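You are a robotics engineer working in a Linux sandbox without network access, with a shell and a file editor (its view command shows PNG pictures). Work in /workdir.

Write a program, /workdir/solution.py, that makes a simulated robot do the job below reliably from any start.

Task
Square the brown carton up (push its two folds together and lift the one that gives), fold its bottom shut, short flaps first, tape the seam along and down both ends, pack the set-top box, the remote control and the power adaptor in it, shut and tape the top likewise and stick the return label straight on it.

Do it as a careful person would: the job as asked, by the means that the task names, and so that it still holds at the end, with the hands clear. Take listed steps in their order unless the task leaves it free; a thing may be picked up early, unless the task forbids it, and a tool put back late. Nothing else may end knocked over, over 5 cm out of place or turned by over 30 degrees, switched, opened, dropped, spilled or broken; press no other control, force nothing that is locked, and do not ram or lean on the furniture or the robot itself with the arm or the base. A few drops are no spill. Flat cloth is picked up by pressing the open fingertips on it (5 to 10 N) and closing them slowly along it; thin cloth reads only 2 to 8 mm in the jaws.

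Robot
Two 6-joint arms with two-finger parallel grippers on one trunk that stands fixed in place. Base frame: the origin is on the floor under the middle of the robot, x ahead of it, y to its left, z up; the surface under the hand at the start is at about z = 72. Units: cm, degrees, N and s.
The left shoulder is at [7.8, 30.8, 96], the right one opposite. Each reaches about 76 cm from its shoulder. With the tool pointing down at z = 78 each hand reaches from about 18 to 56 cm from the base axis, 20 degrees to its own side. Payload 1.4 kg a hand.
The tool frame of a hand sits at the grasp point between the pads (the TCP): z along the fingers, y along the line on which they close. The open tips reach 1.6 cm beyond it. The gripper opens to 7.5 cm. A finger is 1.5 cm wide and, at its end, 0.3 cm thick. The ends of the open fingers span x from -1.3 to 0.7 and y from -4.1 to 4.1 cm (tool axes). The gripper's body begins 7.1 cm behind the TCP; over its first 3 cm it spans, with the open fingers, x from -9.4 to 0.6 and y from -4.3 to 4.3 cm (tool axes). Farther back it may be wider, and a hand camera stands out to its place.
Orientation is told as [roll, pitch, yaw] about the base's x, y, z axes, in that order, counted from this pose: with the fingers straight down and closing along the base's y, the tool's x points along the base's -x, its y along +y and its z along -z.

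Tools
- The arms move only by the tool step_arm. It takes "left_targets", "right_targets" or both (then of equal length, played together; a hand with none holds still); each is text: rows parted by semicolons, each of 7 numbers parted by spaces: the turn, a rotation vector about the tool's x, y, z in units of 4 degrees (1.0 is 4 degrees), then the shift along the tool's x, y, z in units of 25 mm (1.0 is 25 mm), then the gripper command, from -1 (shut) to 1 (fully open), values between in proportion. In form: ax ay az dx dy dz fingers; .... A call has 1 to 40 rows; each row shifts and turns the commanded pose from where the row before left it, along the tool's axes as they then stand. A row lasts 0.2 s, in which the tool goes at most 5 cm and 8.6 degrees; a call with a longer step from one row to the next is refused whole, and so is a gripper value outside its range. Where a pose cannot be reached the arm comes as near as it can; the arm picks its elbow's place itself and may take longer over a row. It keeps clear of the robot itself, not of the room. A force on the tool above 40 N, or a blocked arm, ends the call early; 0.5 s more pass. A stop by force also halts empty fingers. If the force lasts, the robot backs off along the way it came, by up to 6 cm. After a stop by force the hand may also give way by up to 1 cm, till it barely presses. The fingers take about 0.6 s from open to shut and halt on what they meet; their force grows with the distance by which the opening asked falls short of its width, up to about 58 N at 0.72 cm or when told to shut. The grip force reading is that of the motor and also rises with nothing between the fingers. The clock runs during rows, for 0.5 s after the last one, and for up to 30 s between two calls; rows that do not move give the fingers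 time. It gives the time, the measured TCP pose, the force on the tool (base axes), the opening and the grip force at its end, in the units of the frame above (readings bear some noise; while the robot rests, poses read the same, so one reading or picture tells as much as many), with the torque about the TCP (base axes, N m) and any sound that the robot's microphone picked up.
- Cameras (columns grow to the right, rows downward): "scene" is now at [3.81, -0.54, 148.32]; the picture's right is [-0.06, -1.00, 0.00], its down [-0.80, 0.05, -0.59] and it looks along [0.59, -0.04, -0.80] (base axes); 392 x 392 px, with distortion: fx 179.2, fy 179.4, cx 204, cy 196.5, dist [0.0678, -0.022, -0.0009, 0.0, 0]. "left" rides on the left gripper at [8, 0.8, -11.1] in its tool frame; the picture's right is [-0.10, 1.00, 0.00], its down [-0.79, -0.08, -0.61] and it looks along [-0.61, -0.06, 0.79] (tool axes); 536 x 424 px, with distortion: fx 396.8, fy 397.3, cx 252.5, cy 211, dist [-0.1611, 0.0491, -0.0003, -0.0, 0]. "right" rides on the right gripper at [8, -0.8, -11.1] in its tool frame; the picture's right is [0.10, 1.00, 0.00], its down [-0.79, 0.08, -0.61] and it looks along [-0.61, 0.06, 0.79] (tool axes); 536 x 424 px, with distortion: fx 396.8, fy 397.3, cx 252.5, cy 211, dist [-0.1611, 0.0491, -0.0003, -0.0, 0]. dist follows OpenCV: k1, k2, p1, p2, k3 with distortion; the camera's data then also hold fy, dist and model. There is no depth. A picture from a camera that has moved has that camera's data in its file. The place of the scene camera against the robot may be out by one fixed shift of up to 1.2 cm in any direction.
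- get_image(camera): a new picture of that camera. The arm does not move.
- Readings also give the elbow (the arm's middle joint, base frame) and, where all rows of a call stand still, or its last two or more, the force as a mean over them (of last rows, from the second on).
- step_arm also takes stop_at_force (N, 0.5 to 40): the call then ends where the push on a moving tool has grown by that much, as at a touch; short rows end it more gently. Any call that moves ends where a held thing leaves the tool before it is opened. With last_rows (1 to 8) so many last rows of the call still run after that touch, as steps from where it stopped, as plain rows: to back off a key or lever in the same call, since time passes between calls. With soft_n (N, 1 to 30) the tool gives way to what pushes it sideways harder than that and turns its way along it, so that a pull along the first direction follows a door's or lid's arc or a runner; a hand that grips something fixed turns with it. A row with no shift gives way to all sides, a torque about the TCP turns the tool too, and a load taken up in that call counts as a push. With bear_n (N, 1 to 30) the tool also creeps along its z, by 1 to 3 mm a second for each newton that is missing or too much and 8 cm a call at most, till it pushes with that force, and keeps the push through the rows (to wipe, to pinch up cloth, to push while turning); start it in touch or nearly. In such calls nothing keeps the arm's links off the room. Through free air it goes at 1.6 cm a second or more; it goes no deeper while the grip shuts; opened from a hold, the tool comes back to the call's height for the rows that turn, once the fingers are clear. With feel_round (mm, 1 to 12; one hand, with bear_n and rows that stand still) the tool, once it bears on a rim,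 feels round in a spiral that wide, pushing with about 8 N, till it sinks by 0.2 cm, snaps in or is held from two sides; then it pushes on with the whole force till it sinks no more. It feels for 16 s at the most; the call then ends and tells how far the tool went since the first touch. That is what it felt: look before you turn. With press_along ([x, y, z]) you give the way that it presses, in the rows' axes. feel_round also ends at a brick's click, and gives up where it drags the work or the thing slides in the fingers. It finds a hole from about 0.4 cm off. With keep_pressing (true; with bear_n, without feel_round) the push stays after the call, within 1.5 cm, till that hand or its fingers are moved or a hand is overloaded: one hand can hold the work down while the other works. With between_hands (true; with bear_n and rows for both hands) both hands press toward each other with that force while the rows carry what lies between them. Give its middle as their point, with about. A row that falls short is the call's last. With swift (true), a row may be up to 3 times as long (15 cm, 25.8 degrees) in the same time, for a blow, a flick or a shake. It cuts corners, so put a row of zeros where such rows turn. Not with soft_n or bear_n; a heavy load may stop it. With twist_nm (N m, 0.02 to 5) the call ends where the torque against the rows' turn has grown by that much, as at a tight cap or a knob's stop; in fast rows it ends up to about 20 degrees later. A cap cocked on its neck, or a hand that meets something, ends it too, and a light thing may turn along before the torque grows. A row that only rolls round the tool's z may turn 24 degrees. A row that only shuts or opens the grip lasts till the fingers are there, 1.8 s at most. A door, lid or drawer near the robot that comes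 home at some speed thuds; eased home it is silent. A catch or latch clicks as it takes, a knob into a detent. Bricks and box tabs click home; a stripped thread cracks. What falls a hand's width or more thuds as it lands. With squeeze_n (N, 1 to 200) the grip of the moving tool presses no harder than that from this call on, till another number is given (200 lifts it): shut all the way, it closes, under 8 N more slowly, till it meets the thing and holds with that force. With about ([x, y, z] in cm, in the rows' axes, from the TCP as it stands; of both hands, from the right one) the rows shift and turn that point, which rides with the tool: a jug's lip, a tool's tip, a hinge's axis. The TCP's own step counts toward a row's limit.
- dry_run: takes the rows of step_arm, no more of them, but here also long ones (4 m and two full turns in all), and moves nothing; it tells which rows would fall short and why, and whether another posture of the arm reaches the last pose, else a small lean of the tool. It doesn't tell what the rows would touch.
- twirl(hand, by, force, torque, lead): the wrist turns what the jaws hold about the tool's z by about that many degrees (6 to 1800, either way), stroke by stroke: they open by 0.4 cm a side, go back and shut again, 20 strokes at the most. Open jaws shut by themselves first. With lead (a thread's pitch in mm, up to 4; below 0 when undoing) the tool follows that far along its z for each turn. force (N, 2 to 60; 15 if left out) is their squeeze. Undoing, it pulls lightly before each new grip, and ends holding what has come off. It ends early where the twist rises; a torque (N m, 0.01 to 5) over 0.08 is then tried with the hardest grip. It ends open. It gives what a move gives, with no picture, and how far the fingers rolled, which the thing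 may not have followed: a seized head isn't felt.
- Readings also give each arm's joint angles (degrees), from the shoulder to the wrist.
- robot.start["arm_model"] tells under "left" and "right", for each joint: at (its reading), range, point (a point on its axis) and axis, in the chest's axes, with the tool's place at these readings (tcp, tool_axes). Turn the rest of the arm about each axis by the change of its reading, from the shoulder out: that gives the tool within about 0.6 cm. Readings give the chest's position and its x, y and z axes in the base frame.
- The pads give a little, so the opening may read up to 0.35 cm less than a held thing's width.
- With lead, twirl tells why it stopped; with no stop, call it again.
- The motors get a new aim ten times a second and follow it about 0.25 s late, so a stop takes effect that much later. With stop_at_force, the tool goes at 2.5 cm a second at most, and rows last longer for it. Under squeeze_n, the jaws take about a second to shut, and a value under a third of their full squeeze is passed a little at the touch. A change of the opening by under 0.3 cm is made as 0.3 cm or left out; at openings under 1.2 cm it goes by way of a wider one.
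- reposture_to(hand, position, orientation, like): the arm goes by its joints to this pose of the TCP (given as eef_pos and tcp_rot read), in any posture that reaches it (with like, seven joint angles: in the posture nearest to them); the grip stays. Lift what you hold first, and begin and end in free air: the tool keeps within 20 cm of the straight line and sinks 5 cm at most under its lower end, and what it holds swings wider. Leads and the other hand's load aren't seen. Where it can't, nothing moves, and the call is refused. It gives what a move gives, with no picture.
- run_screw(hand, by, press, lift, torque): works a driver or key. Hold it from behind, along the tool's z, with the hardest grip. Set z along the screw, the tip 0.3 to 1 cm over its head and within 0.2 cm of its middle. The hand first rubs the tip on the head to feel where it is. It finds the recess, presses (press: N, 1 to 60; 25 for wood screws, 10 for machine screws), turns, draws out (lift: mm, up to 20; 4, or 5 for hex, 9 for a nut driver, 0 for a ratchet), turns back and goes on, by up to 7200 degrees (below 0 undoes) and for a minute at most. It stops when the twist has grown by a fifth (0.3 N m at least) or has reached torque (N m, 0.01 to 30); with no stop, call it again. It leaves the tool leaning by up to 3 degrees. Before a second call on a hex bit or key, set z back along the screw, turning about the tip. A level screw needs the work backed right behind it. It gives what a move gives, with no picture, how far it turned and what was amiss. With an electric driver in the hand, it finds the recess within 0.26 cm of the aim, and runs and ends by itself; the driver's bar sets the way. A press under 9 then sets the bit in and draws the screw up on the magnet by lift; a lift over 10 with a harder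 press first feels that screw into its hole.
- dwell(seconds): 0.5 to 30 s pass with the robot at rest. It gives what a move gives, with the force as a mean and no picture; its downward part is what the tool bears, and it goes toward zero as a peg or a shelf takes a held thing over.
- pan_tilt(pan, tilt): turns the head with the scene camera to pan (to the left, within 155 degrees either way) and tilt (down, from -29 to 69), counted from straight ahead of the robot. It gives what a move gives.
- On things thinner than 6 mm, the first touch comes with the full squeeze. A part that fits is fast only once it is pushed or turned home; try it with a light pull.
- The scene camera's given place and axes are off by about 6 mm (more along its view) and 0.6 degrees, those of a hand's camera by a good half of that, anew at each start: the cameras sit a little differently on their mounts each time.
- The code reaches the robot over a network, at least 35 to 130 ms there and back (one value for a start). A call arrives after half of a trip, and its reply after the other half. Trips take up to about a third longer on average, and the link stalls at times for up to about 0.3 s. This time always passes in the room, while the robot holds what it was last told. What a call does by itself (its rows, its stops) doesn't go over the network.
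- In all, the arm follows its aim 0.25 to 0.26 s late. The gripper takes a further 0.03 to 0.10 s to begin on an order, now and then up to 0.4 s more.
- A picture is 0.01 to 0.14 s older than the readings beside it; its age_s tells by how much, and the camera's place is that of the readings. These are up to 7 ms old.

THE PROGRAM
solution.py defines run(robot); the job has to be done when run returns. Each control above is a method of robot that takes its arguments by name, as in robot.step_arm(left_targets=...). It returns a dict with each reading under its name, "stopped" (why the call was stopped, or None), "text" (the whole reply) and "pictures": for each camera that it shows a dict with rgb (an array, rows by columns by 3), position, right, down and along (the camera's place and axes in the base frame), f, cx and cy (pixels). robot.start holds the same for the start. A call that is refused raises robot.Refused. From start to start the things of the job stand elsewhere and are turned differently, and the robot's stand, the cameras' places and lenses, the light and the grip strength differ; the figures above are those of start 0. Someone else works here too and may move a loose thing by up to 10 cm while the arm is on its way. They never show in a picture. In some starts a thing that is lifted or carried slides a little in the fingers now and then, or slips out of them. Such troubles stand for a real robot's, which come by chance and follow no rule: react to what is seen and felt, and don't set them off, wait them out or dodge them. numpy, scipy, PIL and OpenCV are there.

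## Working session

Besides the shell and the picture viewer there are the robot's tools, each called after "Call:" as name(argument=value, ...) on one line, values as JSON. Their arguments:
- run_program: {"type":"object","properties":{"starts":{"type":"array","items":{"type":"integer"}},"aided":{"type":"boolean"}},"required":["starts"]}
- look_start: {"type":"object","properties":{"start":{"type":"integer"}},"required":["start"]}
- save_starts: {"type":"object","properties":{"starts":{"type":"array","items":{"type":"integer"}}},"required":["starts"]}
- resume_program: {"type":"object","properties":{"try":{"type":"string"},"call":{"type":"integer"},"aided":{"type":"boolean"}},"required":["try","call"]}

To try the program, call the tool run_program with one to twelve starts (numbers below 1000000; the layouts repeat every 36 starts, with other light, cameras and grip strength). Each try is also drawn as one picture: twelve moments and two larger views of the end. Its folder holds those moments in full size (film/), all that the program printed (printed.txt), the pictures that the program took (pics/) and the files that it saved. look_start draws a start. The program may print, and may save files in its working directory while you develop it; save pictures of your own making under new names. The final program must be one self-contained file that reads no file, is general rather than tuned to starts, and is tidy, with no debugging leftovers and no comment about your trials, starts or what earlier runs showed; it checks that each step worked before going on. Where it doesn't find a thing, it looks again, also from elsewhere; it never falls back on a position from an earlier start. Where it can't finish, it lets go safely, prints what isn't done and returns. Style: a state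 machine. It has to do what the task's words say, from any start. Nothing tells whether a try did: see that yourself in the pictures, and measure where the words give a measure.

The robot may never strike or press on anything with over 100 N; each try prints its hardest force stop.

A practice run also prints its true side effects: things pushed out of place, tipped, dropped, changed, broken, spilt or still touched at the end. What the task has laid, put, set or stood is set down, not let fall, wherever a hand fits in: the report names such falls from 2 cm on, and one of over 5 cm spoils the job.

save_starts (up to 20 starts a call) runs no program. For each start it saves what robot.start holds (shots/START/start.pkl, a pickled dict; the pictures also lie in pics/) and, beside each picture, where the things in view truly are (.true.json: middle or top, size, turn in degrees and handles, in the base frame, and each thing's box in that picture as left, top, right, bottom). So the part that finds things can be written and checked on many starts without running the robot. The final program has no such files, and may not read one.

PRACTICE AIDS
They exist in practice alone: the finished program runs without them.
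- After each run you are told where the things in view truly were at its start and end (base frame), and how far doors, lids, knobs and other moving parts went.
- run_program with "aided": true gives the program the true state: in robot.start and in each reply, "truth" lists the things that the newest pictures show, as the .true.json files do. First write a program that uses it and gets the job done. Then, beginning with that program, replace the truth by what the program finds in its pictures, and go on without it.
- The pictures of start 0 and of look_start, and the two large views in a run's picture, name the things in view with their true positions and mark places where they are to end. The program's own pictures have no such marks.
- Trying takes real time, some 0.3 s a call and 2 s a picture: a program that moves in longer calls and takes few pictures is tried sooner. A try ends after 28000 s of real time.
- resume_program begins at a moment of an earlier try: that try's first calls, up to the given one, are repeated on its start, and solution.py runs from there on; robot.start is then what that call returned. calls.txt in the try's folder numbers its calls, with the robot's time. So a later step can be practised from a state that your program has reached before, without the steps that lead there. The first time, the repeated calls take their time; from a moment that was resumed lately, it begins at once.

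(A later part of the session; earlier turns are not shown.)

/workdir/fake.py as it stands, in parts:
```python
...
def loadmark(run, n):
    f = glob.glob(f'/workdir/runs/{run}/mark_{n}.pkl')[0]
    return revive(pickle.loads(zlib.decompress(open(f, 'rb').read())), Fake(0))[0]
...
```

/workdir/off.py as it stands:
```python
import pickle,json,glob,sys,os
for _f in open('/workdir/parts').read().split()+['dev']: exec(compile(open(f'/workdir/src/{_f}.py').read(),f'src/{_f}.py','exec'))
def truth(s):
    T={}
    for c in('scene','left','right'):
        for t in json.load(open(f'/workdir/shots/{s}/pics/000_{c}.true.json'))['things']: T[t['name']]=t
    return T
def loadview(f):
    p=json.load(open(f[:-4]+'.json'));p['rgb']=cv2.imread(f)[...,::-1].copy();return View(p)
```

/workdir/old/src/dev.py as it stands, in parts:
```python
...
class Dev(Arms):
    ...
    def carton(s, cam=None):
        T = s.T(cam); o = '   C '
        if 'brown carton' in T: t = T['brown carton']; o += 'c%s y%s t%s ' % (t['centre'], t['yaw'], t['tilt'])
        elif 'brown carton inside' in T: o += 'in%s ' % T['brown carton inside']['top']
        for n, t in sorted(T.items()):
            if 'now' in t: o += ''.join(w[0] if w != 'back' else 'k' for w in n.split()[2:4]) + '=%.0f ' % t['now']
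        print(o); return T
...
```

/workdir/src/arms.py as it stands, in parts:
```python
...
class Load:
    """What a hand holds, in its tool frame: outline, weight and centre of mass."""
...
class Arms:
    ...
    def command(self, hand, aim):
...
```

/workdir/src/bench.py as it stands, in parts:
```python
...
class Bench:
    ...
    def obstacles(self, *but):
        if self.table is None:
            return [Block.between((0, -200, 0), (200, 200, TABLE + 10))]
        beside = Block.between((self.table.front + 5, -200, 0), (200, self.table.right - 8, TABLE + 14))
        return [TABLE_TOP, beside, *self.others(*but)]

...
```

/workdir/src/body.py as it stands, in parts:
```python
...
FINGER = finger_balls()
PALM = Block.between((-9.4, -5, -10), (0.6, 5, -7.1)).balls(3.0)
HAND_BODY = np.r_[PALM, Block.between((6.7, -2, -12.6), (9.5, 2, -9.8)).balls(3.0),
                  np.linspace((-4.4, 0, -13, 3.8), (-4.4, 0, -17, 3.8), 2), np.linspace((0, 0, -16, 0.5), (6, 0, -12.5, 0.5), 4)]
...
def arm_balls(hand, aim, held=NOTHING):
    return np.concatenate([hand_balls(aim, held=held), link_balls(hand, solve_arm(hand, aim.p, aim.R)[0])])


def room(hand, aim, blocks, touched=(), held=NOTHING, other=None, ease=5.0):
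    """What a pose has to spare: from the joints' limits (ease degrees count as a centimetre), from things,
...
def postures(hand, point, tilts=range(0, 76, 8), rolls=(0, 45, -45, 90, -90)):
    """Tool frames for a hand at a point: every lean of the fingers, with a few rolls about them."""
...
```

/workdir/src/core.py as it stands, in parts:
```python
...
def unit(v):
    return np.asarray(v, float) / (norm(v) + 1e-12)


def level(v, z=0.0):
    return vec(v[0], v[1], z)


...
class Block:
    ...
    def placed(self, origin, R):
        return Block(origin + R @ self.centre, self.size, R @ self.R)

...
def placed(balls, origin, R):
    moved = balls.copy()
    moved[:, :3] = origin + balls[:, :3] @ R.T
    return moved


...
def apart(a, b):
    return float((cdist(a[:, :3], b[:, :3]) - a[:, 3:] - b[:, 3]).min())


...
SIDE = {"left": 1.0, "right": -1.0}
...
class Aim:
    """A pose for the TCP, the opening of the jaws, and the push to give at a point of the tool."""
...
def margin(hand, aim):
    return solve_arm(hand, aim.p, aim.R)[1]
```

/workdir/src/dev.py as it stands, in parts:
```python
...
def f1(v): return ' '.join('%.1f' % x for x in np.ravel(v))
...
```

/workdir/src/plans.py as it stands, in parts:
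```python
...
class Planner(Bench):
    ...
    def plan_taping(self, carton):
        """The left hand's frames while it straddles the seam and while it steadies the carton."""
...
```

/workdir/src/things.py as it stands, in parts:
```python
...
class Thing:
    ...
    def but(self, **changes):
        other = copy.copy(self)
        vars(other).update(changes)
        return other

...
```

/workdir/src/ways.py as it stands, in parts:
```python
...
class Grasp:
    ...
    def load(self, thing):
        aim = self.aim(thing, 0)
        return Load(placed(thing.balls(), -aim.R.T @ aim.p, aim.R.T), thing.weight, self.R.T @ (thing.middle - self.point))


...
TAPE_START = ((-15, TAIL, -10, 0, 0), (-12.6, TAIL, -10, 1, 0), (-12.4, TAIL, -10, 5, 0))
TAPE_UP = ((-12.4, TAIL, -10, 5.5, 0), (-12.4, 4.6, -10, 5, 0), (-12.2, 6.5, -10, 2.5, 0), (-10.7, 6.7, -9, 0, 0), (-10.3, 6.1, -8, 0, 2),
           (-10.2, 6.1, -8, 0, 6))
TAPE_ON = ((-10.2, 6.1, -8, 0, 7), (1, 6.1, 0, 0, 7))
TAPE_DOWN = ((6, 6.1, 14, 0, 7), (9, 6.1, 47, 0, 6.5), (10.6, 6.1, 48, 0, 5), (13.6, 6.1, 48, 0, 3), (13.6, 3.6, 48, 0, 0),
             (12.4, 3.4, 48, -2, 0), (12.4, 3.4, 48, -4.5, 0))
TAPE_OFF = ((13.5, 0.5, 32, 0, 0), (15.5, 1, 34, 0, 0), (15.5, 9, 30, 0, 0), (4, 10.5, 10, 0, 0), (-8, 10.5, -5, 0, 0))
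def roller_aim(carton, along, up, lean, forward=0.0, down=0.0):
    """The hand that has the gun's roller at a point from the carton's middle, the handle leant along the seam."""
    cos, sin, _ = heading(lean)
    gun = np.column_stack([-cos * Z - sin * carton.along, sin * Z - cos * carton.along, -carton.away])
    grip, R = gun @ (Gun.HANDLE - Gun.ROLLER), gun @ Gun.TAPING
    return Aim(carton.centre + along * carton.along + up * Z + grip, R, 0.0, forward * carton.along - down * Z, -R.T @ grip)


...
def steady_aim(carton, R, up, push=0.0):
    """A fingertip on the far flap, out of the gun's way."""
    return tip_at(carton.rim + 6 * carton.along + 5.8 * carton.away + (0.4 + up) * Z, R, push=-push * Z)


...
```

```bash
cd /workdir && cat > /tmp/a.py <<'E'
from fake import *
job=loadmark('115_start1',198); A=job.arms; c=job.carton.but(); c.MIDDLES=(0,92,0,0); steady=job.plan_taping(job.carton)[1]; B=np.array([c.along,c.away,Z])
n=2*len(FINGER); m=n+len(HAND_BODY); G={'fin':range(n),'palm':range(n,n+len(PALM)),'cam':range(n+len(PALM),m-6),'mot':range(m-6,m-4),'up':range(m,m+3),'fore':range(m+3,m+9),'wr':range(m+9,m+10)}
for gun,row,k in ((0,(12.4,2,48),16),(0,(15.5,9,30),21),(1,(12.4,2,48),12),(1,(15.5,9,30),27)):
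    A.load['right']=job.taping[0].load(job.gun) if gun else Load()
    P={'left':A.command('left',steady_aim(c,steady,-3)),'right':A.command('right',roller_aim(c,*row).but(-3*c.away))}
    b=[arm_balls(h,Aim(*P[h],0)) for h in SIDE]; D=cdist(b[0][:,:3],b[1][:,:3])-b[0][:,3:]-b[1][:,3]; i,j=np.unravel_index(D.argmin(),D.shape); way=unit(b[0][i,:3]-b[1][j,:3])
    b[1]=arm_balls('right',Aim(P['right'][0]+0.5*k*way,P['right'][1],0)); D=cdist(b[0][:,:3],b[1][:,:3])-b[0][:,3:]-b[1][:,3]
    print(f1(way),sorted(('%4.1f'%D[np.ix_(G[a],G[e])].min(),a,e) for a in G for e in G)[:5])
    T=P['right'][0]+0.5*k*way; print('   forearm in tool',[f1(P['right'][1].T@(x-T)) for x in b[0][m+3:m+9:2,:3]])
E
python - < /tmp/a.py
```

```text
0.6 0.7 0.4 [(' 2.5', 'fore', 'fin'), (' 5.4', 'fore', 'palm'), (' 5.4', 'up', 'fin'), (' 6.3', 'up', 'palm'), (' 9.3', 'fore', 'mot')]
   forearm in tool ['-11.6 4.3 2.2', '-5.1 -1.3 7.0', '1.4 -6.9 11.7']
0.5 0.8 -0.3 [(' 4.7', 'fore', 'palm'), (' 7.3', 'up', 'palm'), (' 7.5', 'up', 'fin'), (' 8.7', 'fore', 'mot'), ('-0.6', 'fore', 'fin')]
   forearm in tool ['-5.8 9.5 0.6', '-1.4 1.8 4.8', '3.1 -5.9 9.0']
0.6 0.7 0.3 [(' 3.7', 'fore', 'fin'), (' 6.6', 'fore', 'palm'), (' 6.6', 'up', 'fin'), (' 7.4', 'up', 'palm'), ('10.7', 'fore', 'mot')]
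   forearm in tool ['-11.9 4.9 3.4', '-5.4 -0.5 8.3', '1.1 -6.0 13.2']
0.4 0.8 -0.4 [(' 3.0', 'fore', 'palm'), (' 5.1', 'up', 'palm'), (' 5.9', 'up', 'fin'), (' 6.9', 'fore', 'mot'), (' 9.5', 'fore', 'wr')]
   forearm in tool ['-3.5 9.0 -1.2', '0.8 1.3 3.1', '5.2 -6.4 7.4']
```

```bash
cd /workdir && cat > /tmp/a.py <<'E'
from fake import *
n=2*len(FINGER)
for run,k in (('115_start1',198),('115_start0',540)):
  j=loadmark(run,k); A=j.arms; A.load['right']=j.taping[0].load(j.gun); j.items=[]; j.feeder.known=False
  for h in SIDE: A.offset[h]*=0; A.trim[h]*=0
  for at,yaw in (((45,-15),124),((45,-15),130),((45,-15),136),((45,-15),142),((43,-19),130),((43,-19),136),((47,-19),136),((41,-15),136)):
    c=j.carton.but(at=level(at),yaw=yaw); g=A.load['right'].balls; B=np.array([c.along,c.away,Z]); st,sd,sp=j.plan_taping(c)
    rows=TAPE_DOWN[2:]+((12.4,0.3,48,-4.5,1),(12.4,0.3,30,-4,1))
    body=lambda rows: np.concatenate([arm_balls('right',Aim(*A.command('right',roller_aim(c,*r)),0))[n:] for r in rows]); H=body(rows); O=body(TAPE_OFF)
    G=np.concatenate([placed(g,roller_aim(c,*r).p,roller_aim(c,*r).R) for r in rows+TAPE_OFF]); bl=j.obstacles(c,j.gun); res=[]
    L=lambda R: arm_balls('left',Aim(*A.command('left',steady_aim(c,R,0,16)),0))
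    for R in postures('left',c.rim,range(36,84,8),(0,30,-30,60,-60,90,-90)):
        a=steady_aim(c,R,0.3); r=room('left',a,bl,[c.body()])
        if r>0.9 and apart(arm_balls('left',a),G)>2.5: res.append((apart(L(R),H),apart(L(R),O),r,*(B@R[:,2])))
    rr=min(margin('right',roller_aim(c,*r)) for r in TAPE_START+TAPE_UP+TAPE_ON+TAPE_DOWN+TAPE_OFF)
    print(c.tumbles,at,yaw,'plan %.1f right %.0f now %.1f %.1f'%(sp,rr,apart(L(sd),H),apart(L(sd),O)),'best',f1(max(res)) if res else '-')
E
python - < /tmp/a.py
```

```text
1 (45, -15) 124 plan 1.6 right 37 now 6.8 10.0 best -
1 (45, -15) 130 plan -0.0 right 32 now 9.0 11.1 best -
1 (45, -15) 136 plan -2.0 right 29 now 9.6 10.2 best -
1 (45, -15) 142 plan -3.7 right 25 now 12.4 12.7 best -
1 (43, -19) 130 plan 1.2 right 27 now 9.8 10.5 best -
1 (43, -19) 136 plan -0.2 right 24 now 12.3 12.7 best -
1 (47, -19) 136 plan -4.0 right 25 now 12.1 12.5 best -
1 (41, -15) 136 plan -2.2 right 27 now 10.2 10.6 best -
3 (45, -15) 124 plan 1.8 right 35 now 3.7 5.7 best -
3 (45, -15) 130 plan 1.5 right 28 now 5.7 7.1 best -
3 (45, -15) 136 plan 1.2 right 21 now 8.6 9.3 best -
3 (45, -15) 142 plan 0.8 right 15 now 12.3 12.6 best -
3 (43, -19) 130 plan 1.2 right 18 now 8.4 9.1 best -
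3 (43, -19) 136 plan -0.2 right 12 now 11.3 11.3 best -
3 (47, -19) 136 plan 2.0 right 16 now 11.8 12.1 best -
3 (41, -15) 136 plan -2.2 right 18 now 10.6 10.6 best -
```

```bash
cd /workdir; wc -l src/*.py; cat mk.sh; cat src/job.py
```

```text
   156 src/arms.py
   133 src/bench.py
   129 src/body.py
   213 src/cam.py
   238 src/core.py
   136 src/dev.py
   118 src/eyes.py
   379 src/job.py
   190 src/moves.py
   172 src/plans.py
   321 src/things.py
   183 src/ways.py
  2368 total
#!/bin/bash
# mk.sh 'python lines' [runs/DIR:call ...]
(for f in $(cat parts) dev; do cat src/$f.py; done; [ -f ex/cur.py ] && cat ex/cur.py; echo "$1") > solution.py; shift
for m in "$@"; do d=$(ls -d runs/${m%%:*}); n=${m##*:}; t=$(grep "^$n " $d/calls.txt | cut -d" " -f2); echo "RESUME.append(($t, $n, '$(base64 -w0 $d/mark_$n.pkl)'))" >> solution.py; done
python -c "import ast;ast.parse(open('solution.py').read())"


# ---------------------------------------------------------------- the job

class Job(Handler):
    """Each state does one step, checks it and returns the next state."""

    WORK_YAWS, TAPE_YAWS, LABEL_YAWS = (95, 85, 105), (130, 124, 136), (130, 115, 145, 100)
    FOLD_HEIGHTS = (0.96, 0.9, 0.78, 1.02, 0.85, 0.68)
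    MOST_VISITS = {"make_room": 12, "square": 12, "tumble": 12, "pack": 14}

    def __init__(self, robot):
        super().__init__(robot)
        self.visits = collections.Counter()

    def survey(self):
        self.rest()
        self.arms.reply = self.arms.robot.pan_tilt(pan=-18, tilt=58)
        views = self.views()
        self.table = Table(views[0])
        for thing in self.things():
            self.locate(thing, views)
        flat = self.eyes.calibrate(self.carton, self.obstacles() + [Block.between((0, -200, 0), (200, 200, TABLE + 8))])
        if flat is None:
            raise Trouble("the cameras do not agree")
        self.carton, views = flat, self.views()
        self.table = Table(views[0])
        for thing in self.things()[1:]:
            self.locate(thing, views)
        self.taping = [Grasp("right", *next(self.gun.holds()))]
        self.parking = vec(self.table.front + 22, self.table.right, 0)
        return self.stow_gun

    def shift_gun(self, wanted, ideal):
        self.rest()
        self.look_round()
        plan = self.plan_relay(self.gun, wanted, ideal)
        if plan is None:
            raise Trouble("the tape gun is out of reach")
        self.pick(self.gun, plan[0])
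        self.gun_home = self.gun_home or self.gun.but()
        self.put("right", plan[1])

    def stow_gun(self):
        """Lays the gun far back at the table's right end, out of the way of the flat carton."""
        self.shift_gun([Grasp("right", *hold) for hold in self.gun.holds()], vec(80, self.table.right - 10, 0))
        return self.make_room

    def fetch_gun(self):
        """Lays the gun ready, turned so that it can be taken for taping."""
        self.shift_gun(self.taping, self.parking)
        self.rest()
        return self.fold_short

    def make_room(self):
        """Drags the flat carton to where both hands get at its folds."""
        self.rest()
        self.look_round()
        flat = self.carton

        def cost(place):
            return 0.5 * abs(place.at[0] - 43) + 0.3 * abs(place.at[1] + 21) + 0.3 * abs(place.yaw + 90)

        def spares(place):
            yield 2.5 + min(self.space(flat, flat.towards(place, k / 6)) for k in range(1, 6))
            yield self.plan_squaring(place)[1]

        goal, spare = best_of(self.places(flat, np.arange(37, 56, 3), np.arange(-42, -12, 2), (-90, -82, -98), cost, 1), spares, 1.9)
        if self.plan_squaring(flat)[1] > np.clip(spare - 1, 0.2, 0.6) and (goal is None or cost(flat) < cost(goal) + 4):
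            return self.square
        if spare < 0.9:
            self.clear_area(flat.but(at=vec(max(43, self.table.front + 12), self.table.left - 46, 0), yaw=-90))
            return self.make_room
        goal = flat.towards(goal, min(1, 50 / abs(goal.yaw - flat.yaw + 1e-6)))
        pairs = [{"left": -point, "right": point} for point in (11 * X, vec(9, -8, 0), vec(9, 8, 0), -9 * Y, 9 * Y)]
        self.drag(flat, goal, best_of(pairs, lambda points: [self.plan_drag(flat, goal, points)[1]], 1.0)[0], 6)
        return self.make_room

    def clear_area(self, place):
        """Moves the item that is most in the way of a place for the carton."""
        item = min((item for item in self.items if item.floor == TABLE), key=lambda item: clearance(item.balls(), place.blocks()))
        self.reserved = [Block(block.centre, block.size + 4, block.R) for block in place.blocks()]
        try:
            self.relay(item, [Grasp(hand, *hold) for hold in item.holds() for hand in SIDE], item.at)
        finally:
            self.reserved = []

    def square(self):
        """Pushes the folds together, lifts the one that gives and bends the walls past square, as they spring back.

        The carton opens only under a push right at its creases, so each try takes the fold at another height."""
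        arms, flat = self.arms, self.carton
        self.look_round()
        pitch, spare = self.plan_squaring(flat)
        if spare < 0:
            return self.make_room
        raised = dict.fromkeys(SIDE, 0.0)

        def stop(angle, push=0.0, down=0.0, off=0.0, up=0.0):
            return {hand: squaring_aim(hand, flat, pitch[hand], angle, push, down).but((raised[hand] + up) * Z - SIDE[hand] * off * heading(flat.yaw))
                    for hand in SIDE}

        def squeeze(*rows):
            self.through([stop(*row) for row in rows], speed=1, hold=1)
            if arms.lag("left") + arms.lag("right") < -3:
                raise Trouble("a finger has slipped off its fold")
            return norm(arms.now("left").tip - arms.now("right").tip)

        self.come_to(flat, stop(2, off=1.3, up=5))
        along = heading(flat.yaw)
        self.go(stop(2, off=1.3, up=1.3), speed=2)
        arms.settle(*SIDE)
        self.go({hand: aim.but((TABLE - 0.1 - aim.tip[2]) * Z, push=-2.5 * Z) for hand, aim in stop(2, off=1.3).items()}, speed=0.7, hold=1)
        raised = {hand: arms.now(hand).tip[2] - TABLE - 0.2 for hand in SIDE}
        if max(map(abs, raised.values())) > 0.9:
            raise Trouble("a finger has come down on something")
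        height = arms.now("right").tip[2] + self.FOLD_HEIGHTS[self.visits["square"] % len(self.FOLD_HEIGHTS)]
        flat.at = flat.at - 1.3 * along
        self.go({"right": [stop(2, off=off, up=-0.3)["right"] for off in (2.6, -0.2)]}, speed=0.7)
        for _ in range(6):
            self.go({"right": [stop(2, off=off)["right"] for off in (0.6, 0.6, -0.2)]}, speed=0.5)
            error = arms.now("right").tip[2] - height
            if abs(error) < 0.08:
                break
            raised["right"] -= 0.8 * error
        squeeze((2, 3), (2, 8))
        span = squeeze((2, 12))
        if squeeze((3, 17), (9, 17), (20, 14), (36, 12)) > span - 0.9:
            squeeze((20, 10), (2, 8), (2, 2))
            raise Trouble("the fold does not give")
        squeeze((50, 8), (70, 6), (82, 5, 3), (92, 3, 8))
        self.go({"left": [stop(2, off=off, up=up)["left"] for off, up in ((0, 0), (2, 1.5), (13.5, 6))]}, speed=2)
        self.go({"right": [stop(*row)["right"] for row in ((100, 2, 8), (110, 1, 7), (122, 0, 6), (135, 0, 6), (146, 0, 6))]}, speed=1)
        arms.dwell(15)
        self.go({"right": [stop(angle, off=off, up=off)["right"] for angle, off in ((138, 0), (124, 0.2), (110, 0.7), (97, 1.4), (85, 2.2))]}, speed=1.5)
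        squared = Carton(flat.at - 7.5 * along, flat.yaw + 180).but(known=True)
        self.carton = squared.but()
        self.rest()
        self.look_round([squared, flat])
        if isinstance(self.carton, FlatCarton):
            raise Trouble("the carton has fallen flat again")
        return self.tumble

    def tumble(self):
        """Looks how the carton lies, and tips it a quarter turn away from the robot unless the right end is up."""
        carton = self.carton
        if not carton.taped:
            self.look_round([carton.but(tumbles=k) for k in (0, 1)])
        else:
            tumbles = ("taped", "plain", "open").index(carton.top_in(self.look_round())) + 1
            self.look_round([carton.but(tumbles=tumbles, skew=0.0, flaps=np.full(4, 90.0 * (tumbles == 1)))])
        if carton.tumbles == (3 if carton.taped else 1):
            return self.pack if carton.taped else self.fetch_gun

        def tumble_room(place):
            return self.plan_clamp(place, place.tumbled())[1]

        def short_room(place):
            return self.plan_folding(place, SHORT_FLAPS)[1]

        next_room = (short_room, tumble_room, self.packing_room)[carton.tumbles]
        goal, _ = self.plan_station(carton.tumbled(), self.WORK_YAWS, next_room)
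        if goal is None or self.plan_clamp(carton, goal)[1] < 0.2:
            self.make_ready(self.WORK_YAWS, tumble_room)
            goal, _ = self.plan_station(carton.tumbled(), self.WORK_YAWS, next_room)
        if goal is None:
            raise Trouble("there is no room to turn the carton")
        self.lead(goal)
        return self.tumble

    def fold_short(self):
        self.look_round()
        self.make_ready(self.WORK_YAWS, lambda place: self.plan_folding(place, SHORT_FLAPS)[1])
        bent_before = self.carton.flaps[:2].any()
        return self.fold_long if self.fold(SHORT_FLAPS, SHORT_FOLD) == SHORT_FOLD[-1][0] or bent_before else self.fold_short

    def fold_long(self):
        """A long flap that will not start down is barred by a short one, which then has to be bent farther."""
        self.look_round()
        self.make_ready(self.TAPE_YAWS, lambda place: min(self.plan_taping(place)[2], self.plan_folding(place, LONG_FLAPS)[1]))
        angle = self.fold(LONG_FLAPS, LONG_FOLD)
        return self.tape if angle == LONG_FOLD[-1][0] else self.fold_long if self.carton.flaps[2] > 20 else self.fold_short

    def tape(self):
        """Runs the gun up one end wall, along the seam and down the other, while the left hand holds the flaps down."""
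        arms, carton = self.arms, self.carton
        self.look_round()
        self.make_ready(self.TAPE_YAWS, lambda place: self.plan_taping(place)[2])
        self.take(self.gun, self.taping, self.parking)
        straddle, steady, _ = self.plan_taping(carton)
        shift = np.zeros(3)

        def roll(*rows):
            arms.heard = ""
            self.through([{"right": roller_aim(carton, *row).but(shift)} for row in rows], speed=0.7, hold=2)
            self.check_hold("right")
            return arms.heard

        def bear(*rows):
            """Ends with the roller pressed on a face, which from then on counts as lying where it was met."""
            heard = roll(*rows)
            shift[:] -= np.clip(arms.lag("right"), -2.2, 2.2) * unit(arms.aim["right"].push)
            return heard

        arms.travel({"right": roller_aim(carton, -17, 3, -10)}, self.obstacles())
        self.come_to(carton, {"left": straddle_aim(carton, straddle, 7.5)})
        self.go({"left": straddle_aim(carton, straddle, 6), "right": roller_aim(carton, *TAPE_START[0])}, speed=1.5)
        arms.settle(*SIDE)
        self.go({"left": [straddle_aim(carton, straddle, up, push) for up, push in ((3.7, 2), (2.2, 7), (0.7, 12), (0.5, 16))]}, speed=1)
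        if "rip" not in bear(*TAPE_START[1:]) + bear(*TAPE_UP):
            raise Trouble("the tape has not stuck to the end wall")
        roll(*TAPE_ON)
        left = arms.aim["left"]
        self.go({"left": [left.slack(), left.slack(3 * Z + 2 * carton.along, 0)]}, speed=1)
        arms.travel({"left": steady_aim(carton, steady, 3)}, self.obstacles(carton) + [carton.body()])
        arms.settle("left")
        self.go({"left": steady_aim(carton, steady, 0, 16)}, speed=1)
        bear(*TAPE_DOWN)
        up = TAPE_DOWN[-1][1]
        for _ in range(6):
            rest = arms.now("right").point[2] - shift[2] - carton.height - TAIL
            if rest < 0.3:
                break
            up -= min(0.7 * rest + 0.1, 1.2)
            roll((12.4, up, 48, -4.5, 1))
        cut = any("snap" in roll((12.4, up, lean, -4, 1)) for lean in (41, 35, 29, 21))
        roll(*TAPE_OFF)
        self.go({"left": [steady_aim(carton, steady, 0), steady_aim(carton, steady, 4).but(2 * carton.away)]}, speed=1)
        self.put("right", self.gun)
        self.rest()
        view = self.look_round([carton.but(flaps=np.full(4, 90.0)), carton.but()])
        if carton.flaps.min() < 90 or carton.taped_share(view) < 1:
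            raise Trouble("the tape does not run all along the seam")
        if not cut:
            raise Trouble("the tape's end is loose")
        return self.tumble if carton.tumbles == 1 else self.peel

    def packing_room(self, place):
        return min(self.packing_grasps(self.items[0], place)[1] + 0.3, self.plan_folding(place, SHORT_FLAPS)[1])

    def pack(self):
        """Lowers the next item into the carton."""
        arms, carton = self.arms, self.carton
        item = next((item for item in self.items if item.floor == TABLE), None)
        self.rest()
        if item is None:
            return self.fold_short
        self.look_round()
        self.locate(item, self.views())
        self.make_ready(self.WORK_YAWS, self.packing_room)
        hand = self.take(item, self.packing_grasps(item, carton)[0], vec(38, 2, 0))
        grasp = self.held[hand][1]
        place, lean, _ = self.plan_packing(item, grasp, carton)
        self.come_to(carton, {hand: packing_way(grasp, place, carton, lean)[0]})
        self.check_hold(hand)
        place, lean, _ = self.plan_packing(item, grasp, carton)
        way = packing_way(grasp, place, carton, lean)
        for aim in way[:-1]:
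            self.go({hand: aim}, speed=1.5)
            arms.settle(hand, tries=1)
        self.go({hand: way[-1].but(-0.3 * Z)}, speed=0.6)
        self.release(hand, place, item.width + 0.9)
        self.go({hand: packing_way(grasp, place, carton, lean, item.width + 0.9)[-2::-1]}, speed=1.5)
        return self.pack

    def peel(self):
        """Pinches the label's free end and draws it off the feeder."""
        arms, feeder = self.arms, self.feeder
        self.rest()
        self.look_round()
        self.make_ready(self.LABEL_YAWS, lambda place: min(self.plan_labelling(place)[-1], self.home_room(place)))
        self.come_to(feeder, {"left": self.eyes.lookouts("left", feeder.point(0 * X), self.obstacles(), 1, (20, 38), (28, 80))[0]})
        R, *self.laying, spare = self.plan_labelling(self.carton)
        if spare < -0.8:
            raise Trouble("the label is out of reach")
        arms.grip("left", 2.5)
        arms.travel({"left": peeling_aim(feeder, R, 5, 2.5)}, self.obstacles())
        self.check_unmoved(feeder)
        self.go({"left": peeling_aim(feeder, R, 2.5, 2.5)}, speed=1)
        arms.settle("left")
        for back in (0, 0.6):
            self.go({"left": peeling_aim(feeder, R, back, 2.5)}, speed=0.5)
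            arms.settle("left")
            arms.grip("left", 0)
            if arms.opening("left") < 0.2:
                break
            arms.grip("left", 2.5)
        else:
            raise Trouble("the fingers catch the feeder's lip")
        self.go({"left": peeling_aim(feeder, R, 9.5)}, speed=0.7)
        feeder.shows = False
        arms.load["left"] = Load(placed(Block(4.5 * unit(R[:, 2] * (1, 0, 1)), (8, 6, 3)).balls(3), TIP, R.T))
        return self.stick

    def stick(self):
        """Lays the label on the carton, sets it straight, tacks its far end down and lets go of the near one."""
        arms, (laying, across, pressing) = self.arms, self.laying
        hover = label_place(self.carton, across)
        self.come_to(self.carton, {"left": laying_aim(hover, laying, 8), "right": dab_aim(hover, pressing, 5, up=9)})
        place = label_place(self.carton, across)
        self.label, aim, arms.load["left"] = place.but(raised=1.5), place, Load()
        for _ in range(3):
            self.go({"left": laying_aim(aim, laying, 6)}, speed=1)
            arms.settle("left")
            self.go({"left": [laying_aim(aim, laying, up) for up in (4, 3, 2, 1)]}, speed=0.5)
            if not self.spot(self.label, self.views("right"), within=6):
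                self.go({"left": laying_aim(aim, laying, 8)}, speed=1)
                return self.peel
            if abs(self.label.yaw - place.yaw) < 2.5 and abs((self.label.at - place.at) @ self.carton.away) < 0.6:
                break
            self.go({"left": [laying_aim(aim, laying, up) for up in (2, 4, 6)]}, speed=0.7)
            twist = place.yaw - self.label.yaw
            aim = aim.but(at=place.at + turn(Z, twist) @ (aim.at - self.label.at), yaw=aim.yaw + twist)
        self.go({"right": dab_aim(self.label, pressing, 4, up=2)}, speed=1.5)
        arms.settle("right")
        self.go({"right": dabs(self.label, pressing, (4, 2.4, 0.6), (0,))[:-2]}, speed=1)
        self.go({"left": laying_aim(aim, laying, 1, 1.0)}, hold=3)
        self.go({"left": laying_aim(aim, laying, 1.3, 1.0, 3)}, speed=0.4)
        self.go({"left": laying_aim(aim, laying, 5, 1.0, 5), "right": dab_aim(self.label, pressing, 0.6, up=2)}, speed=1)
        self.label.raised = 0.0
        return self.press

    def press(self):
        """Presses the label on all over."""
        pressing = self.laying[2]
        self.rest("left")
        self.come_to(self.label, {"right": dab_aim(self.label, pressing, 4, up=8)})
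        self.go({"right": dab_aim(self.label, pressing, 0, up=2)}, speed=1.5)
        self.go({"right": dabs(self.label, pressing, (0, -1.4, -2.8, -4.2, 1.4, 2.8, 4.2), (0, 2, -2))}, speed=1.2)
        self.go({"right": dab_aim(self.label, pressing, 4, up=8)}, speed=2)
        self.look_closely(self.label, "right")
        if abs(wrap(self.label.yaw - self.carton.yaw, 180)) > 6:
            print("the label sits askew")
        self.label.pressed = True
        self.rest()
        return self.return_gun

    def return_gun(self):
        self.look_round()
        self.make_ready(self.LABEL_YAWS, self.home_room)
        home = self.gun_home
        wanted = [grasp for grasp in (Grasp("right", *hold) for hold in self.gun.holds()) if self.grasp_room(grasp, self.gun, home) > 0.2]
        self.put(self.take(self.gun, wanted, self.parking), home)
        self.gun_home = None
        self.rest()
        return None

    def undone(self):
        """The parts of the job that are still to do."""
        carton, squared = self.carton, isinstance(self.carton, Carton)
        parts = {"square the carton up": squared, "shut and tape its bottom": squared and carton.taped,
                 **{f"pack the {item.name}": item.floor > TABLE for item in self.items},
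                 "shut and tape its top": squared and carton.tumbles == 3 and carton.flaps.min() == 90,
                 "stick the label on": self.label is not None and self.label.pressed, "put the tape gun back": self.gun_home is None}
        return [part for part, done in parts.items() if not done]

    def step(self, state):
        """Runs a state. After trouble the hands let go, and the same state comes again."""
        troubles = (Trouble, self.arms.robot.Refused)
        try:
            return state()
        except troubles as trouble:
            print(f"{state.__name__}: {trouble}")
        try:
            self.let_go()
        except troubles as trouble:
            print(f"letting go: {trouble}")
        return state

    def run(self, state):
        while state is not None and self.visits[state.__name__] < self.MOST_VISITS.get(state.__name__, 6):
            self.visits[state.__name__] += 1
            state = self.step(state)
        print("Not done: " + ", ".join(self.undone()) if self.undone() else "The carton is packed, taped and labelled.")


def run(robot):
    job = Job(robot)
    job.run(job.survey)
```

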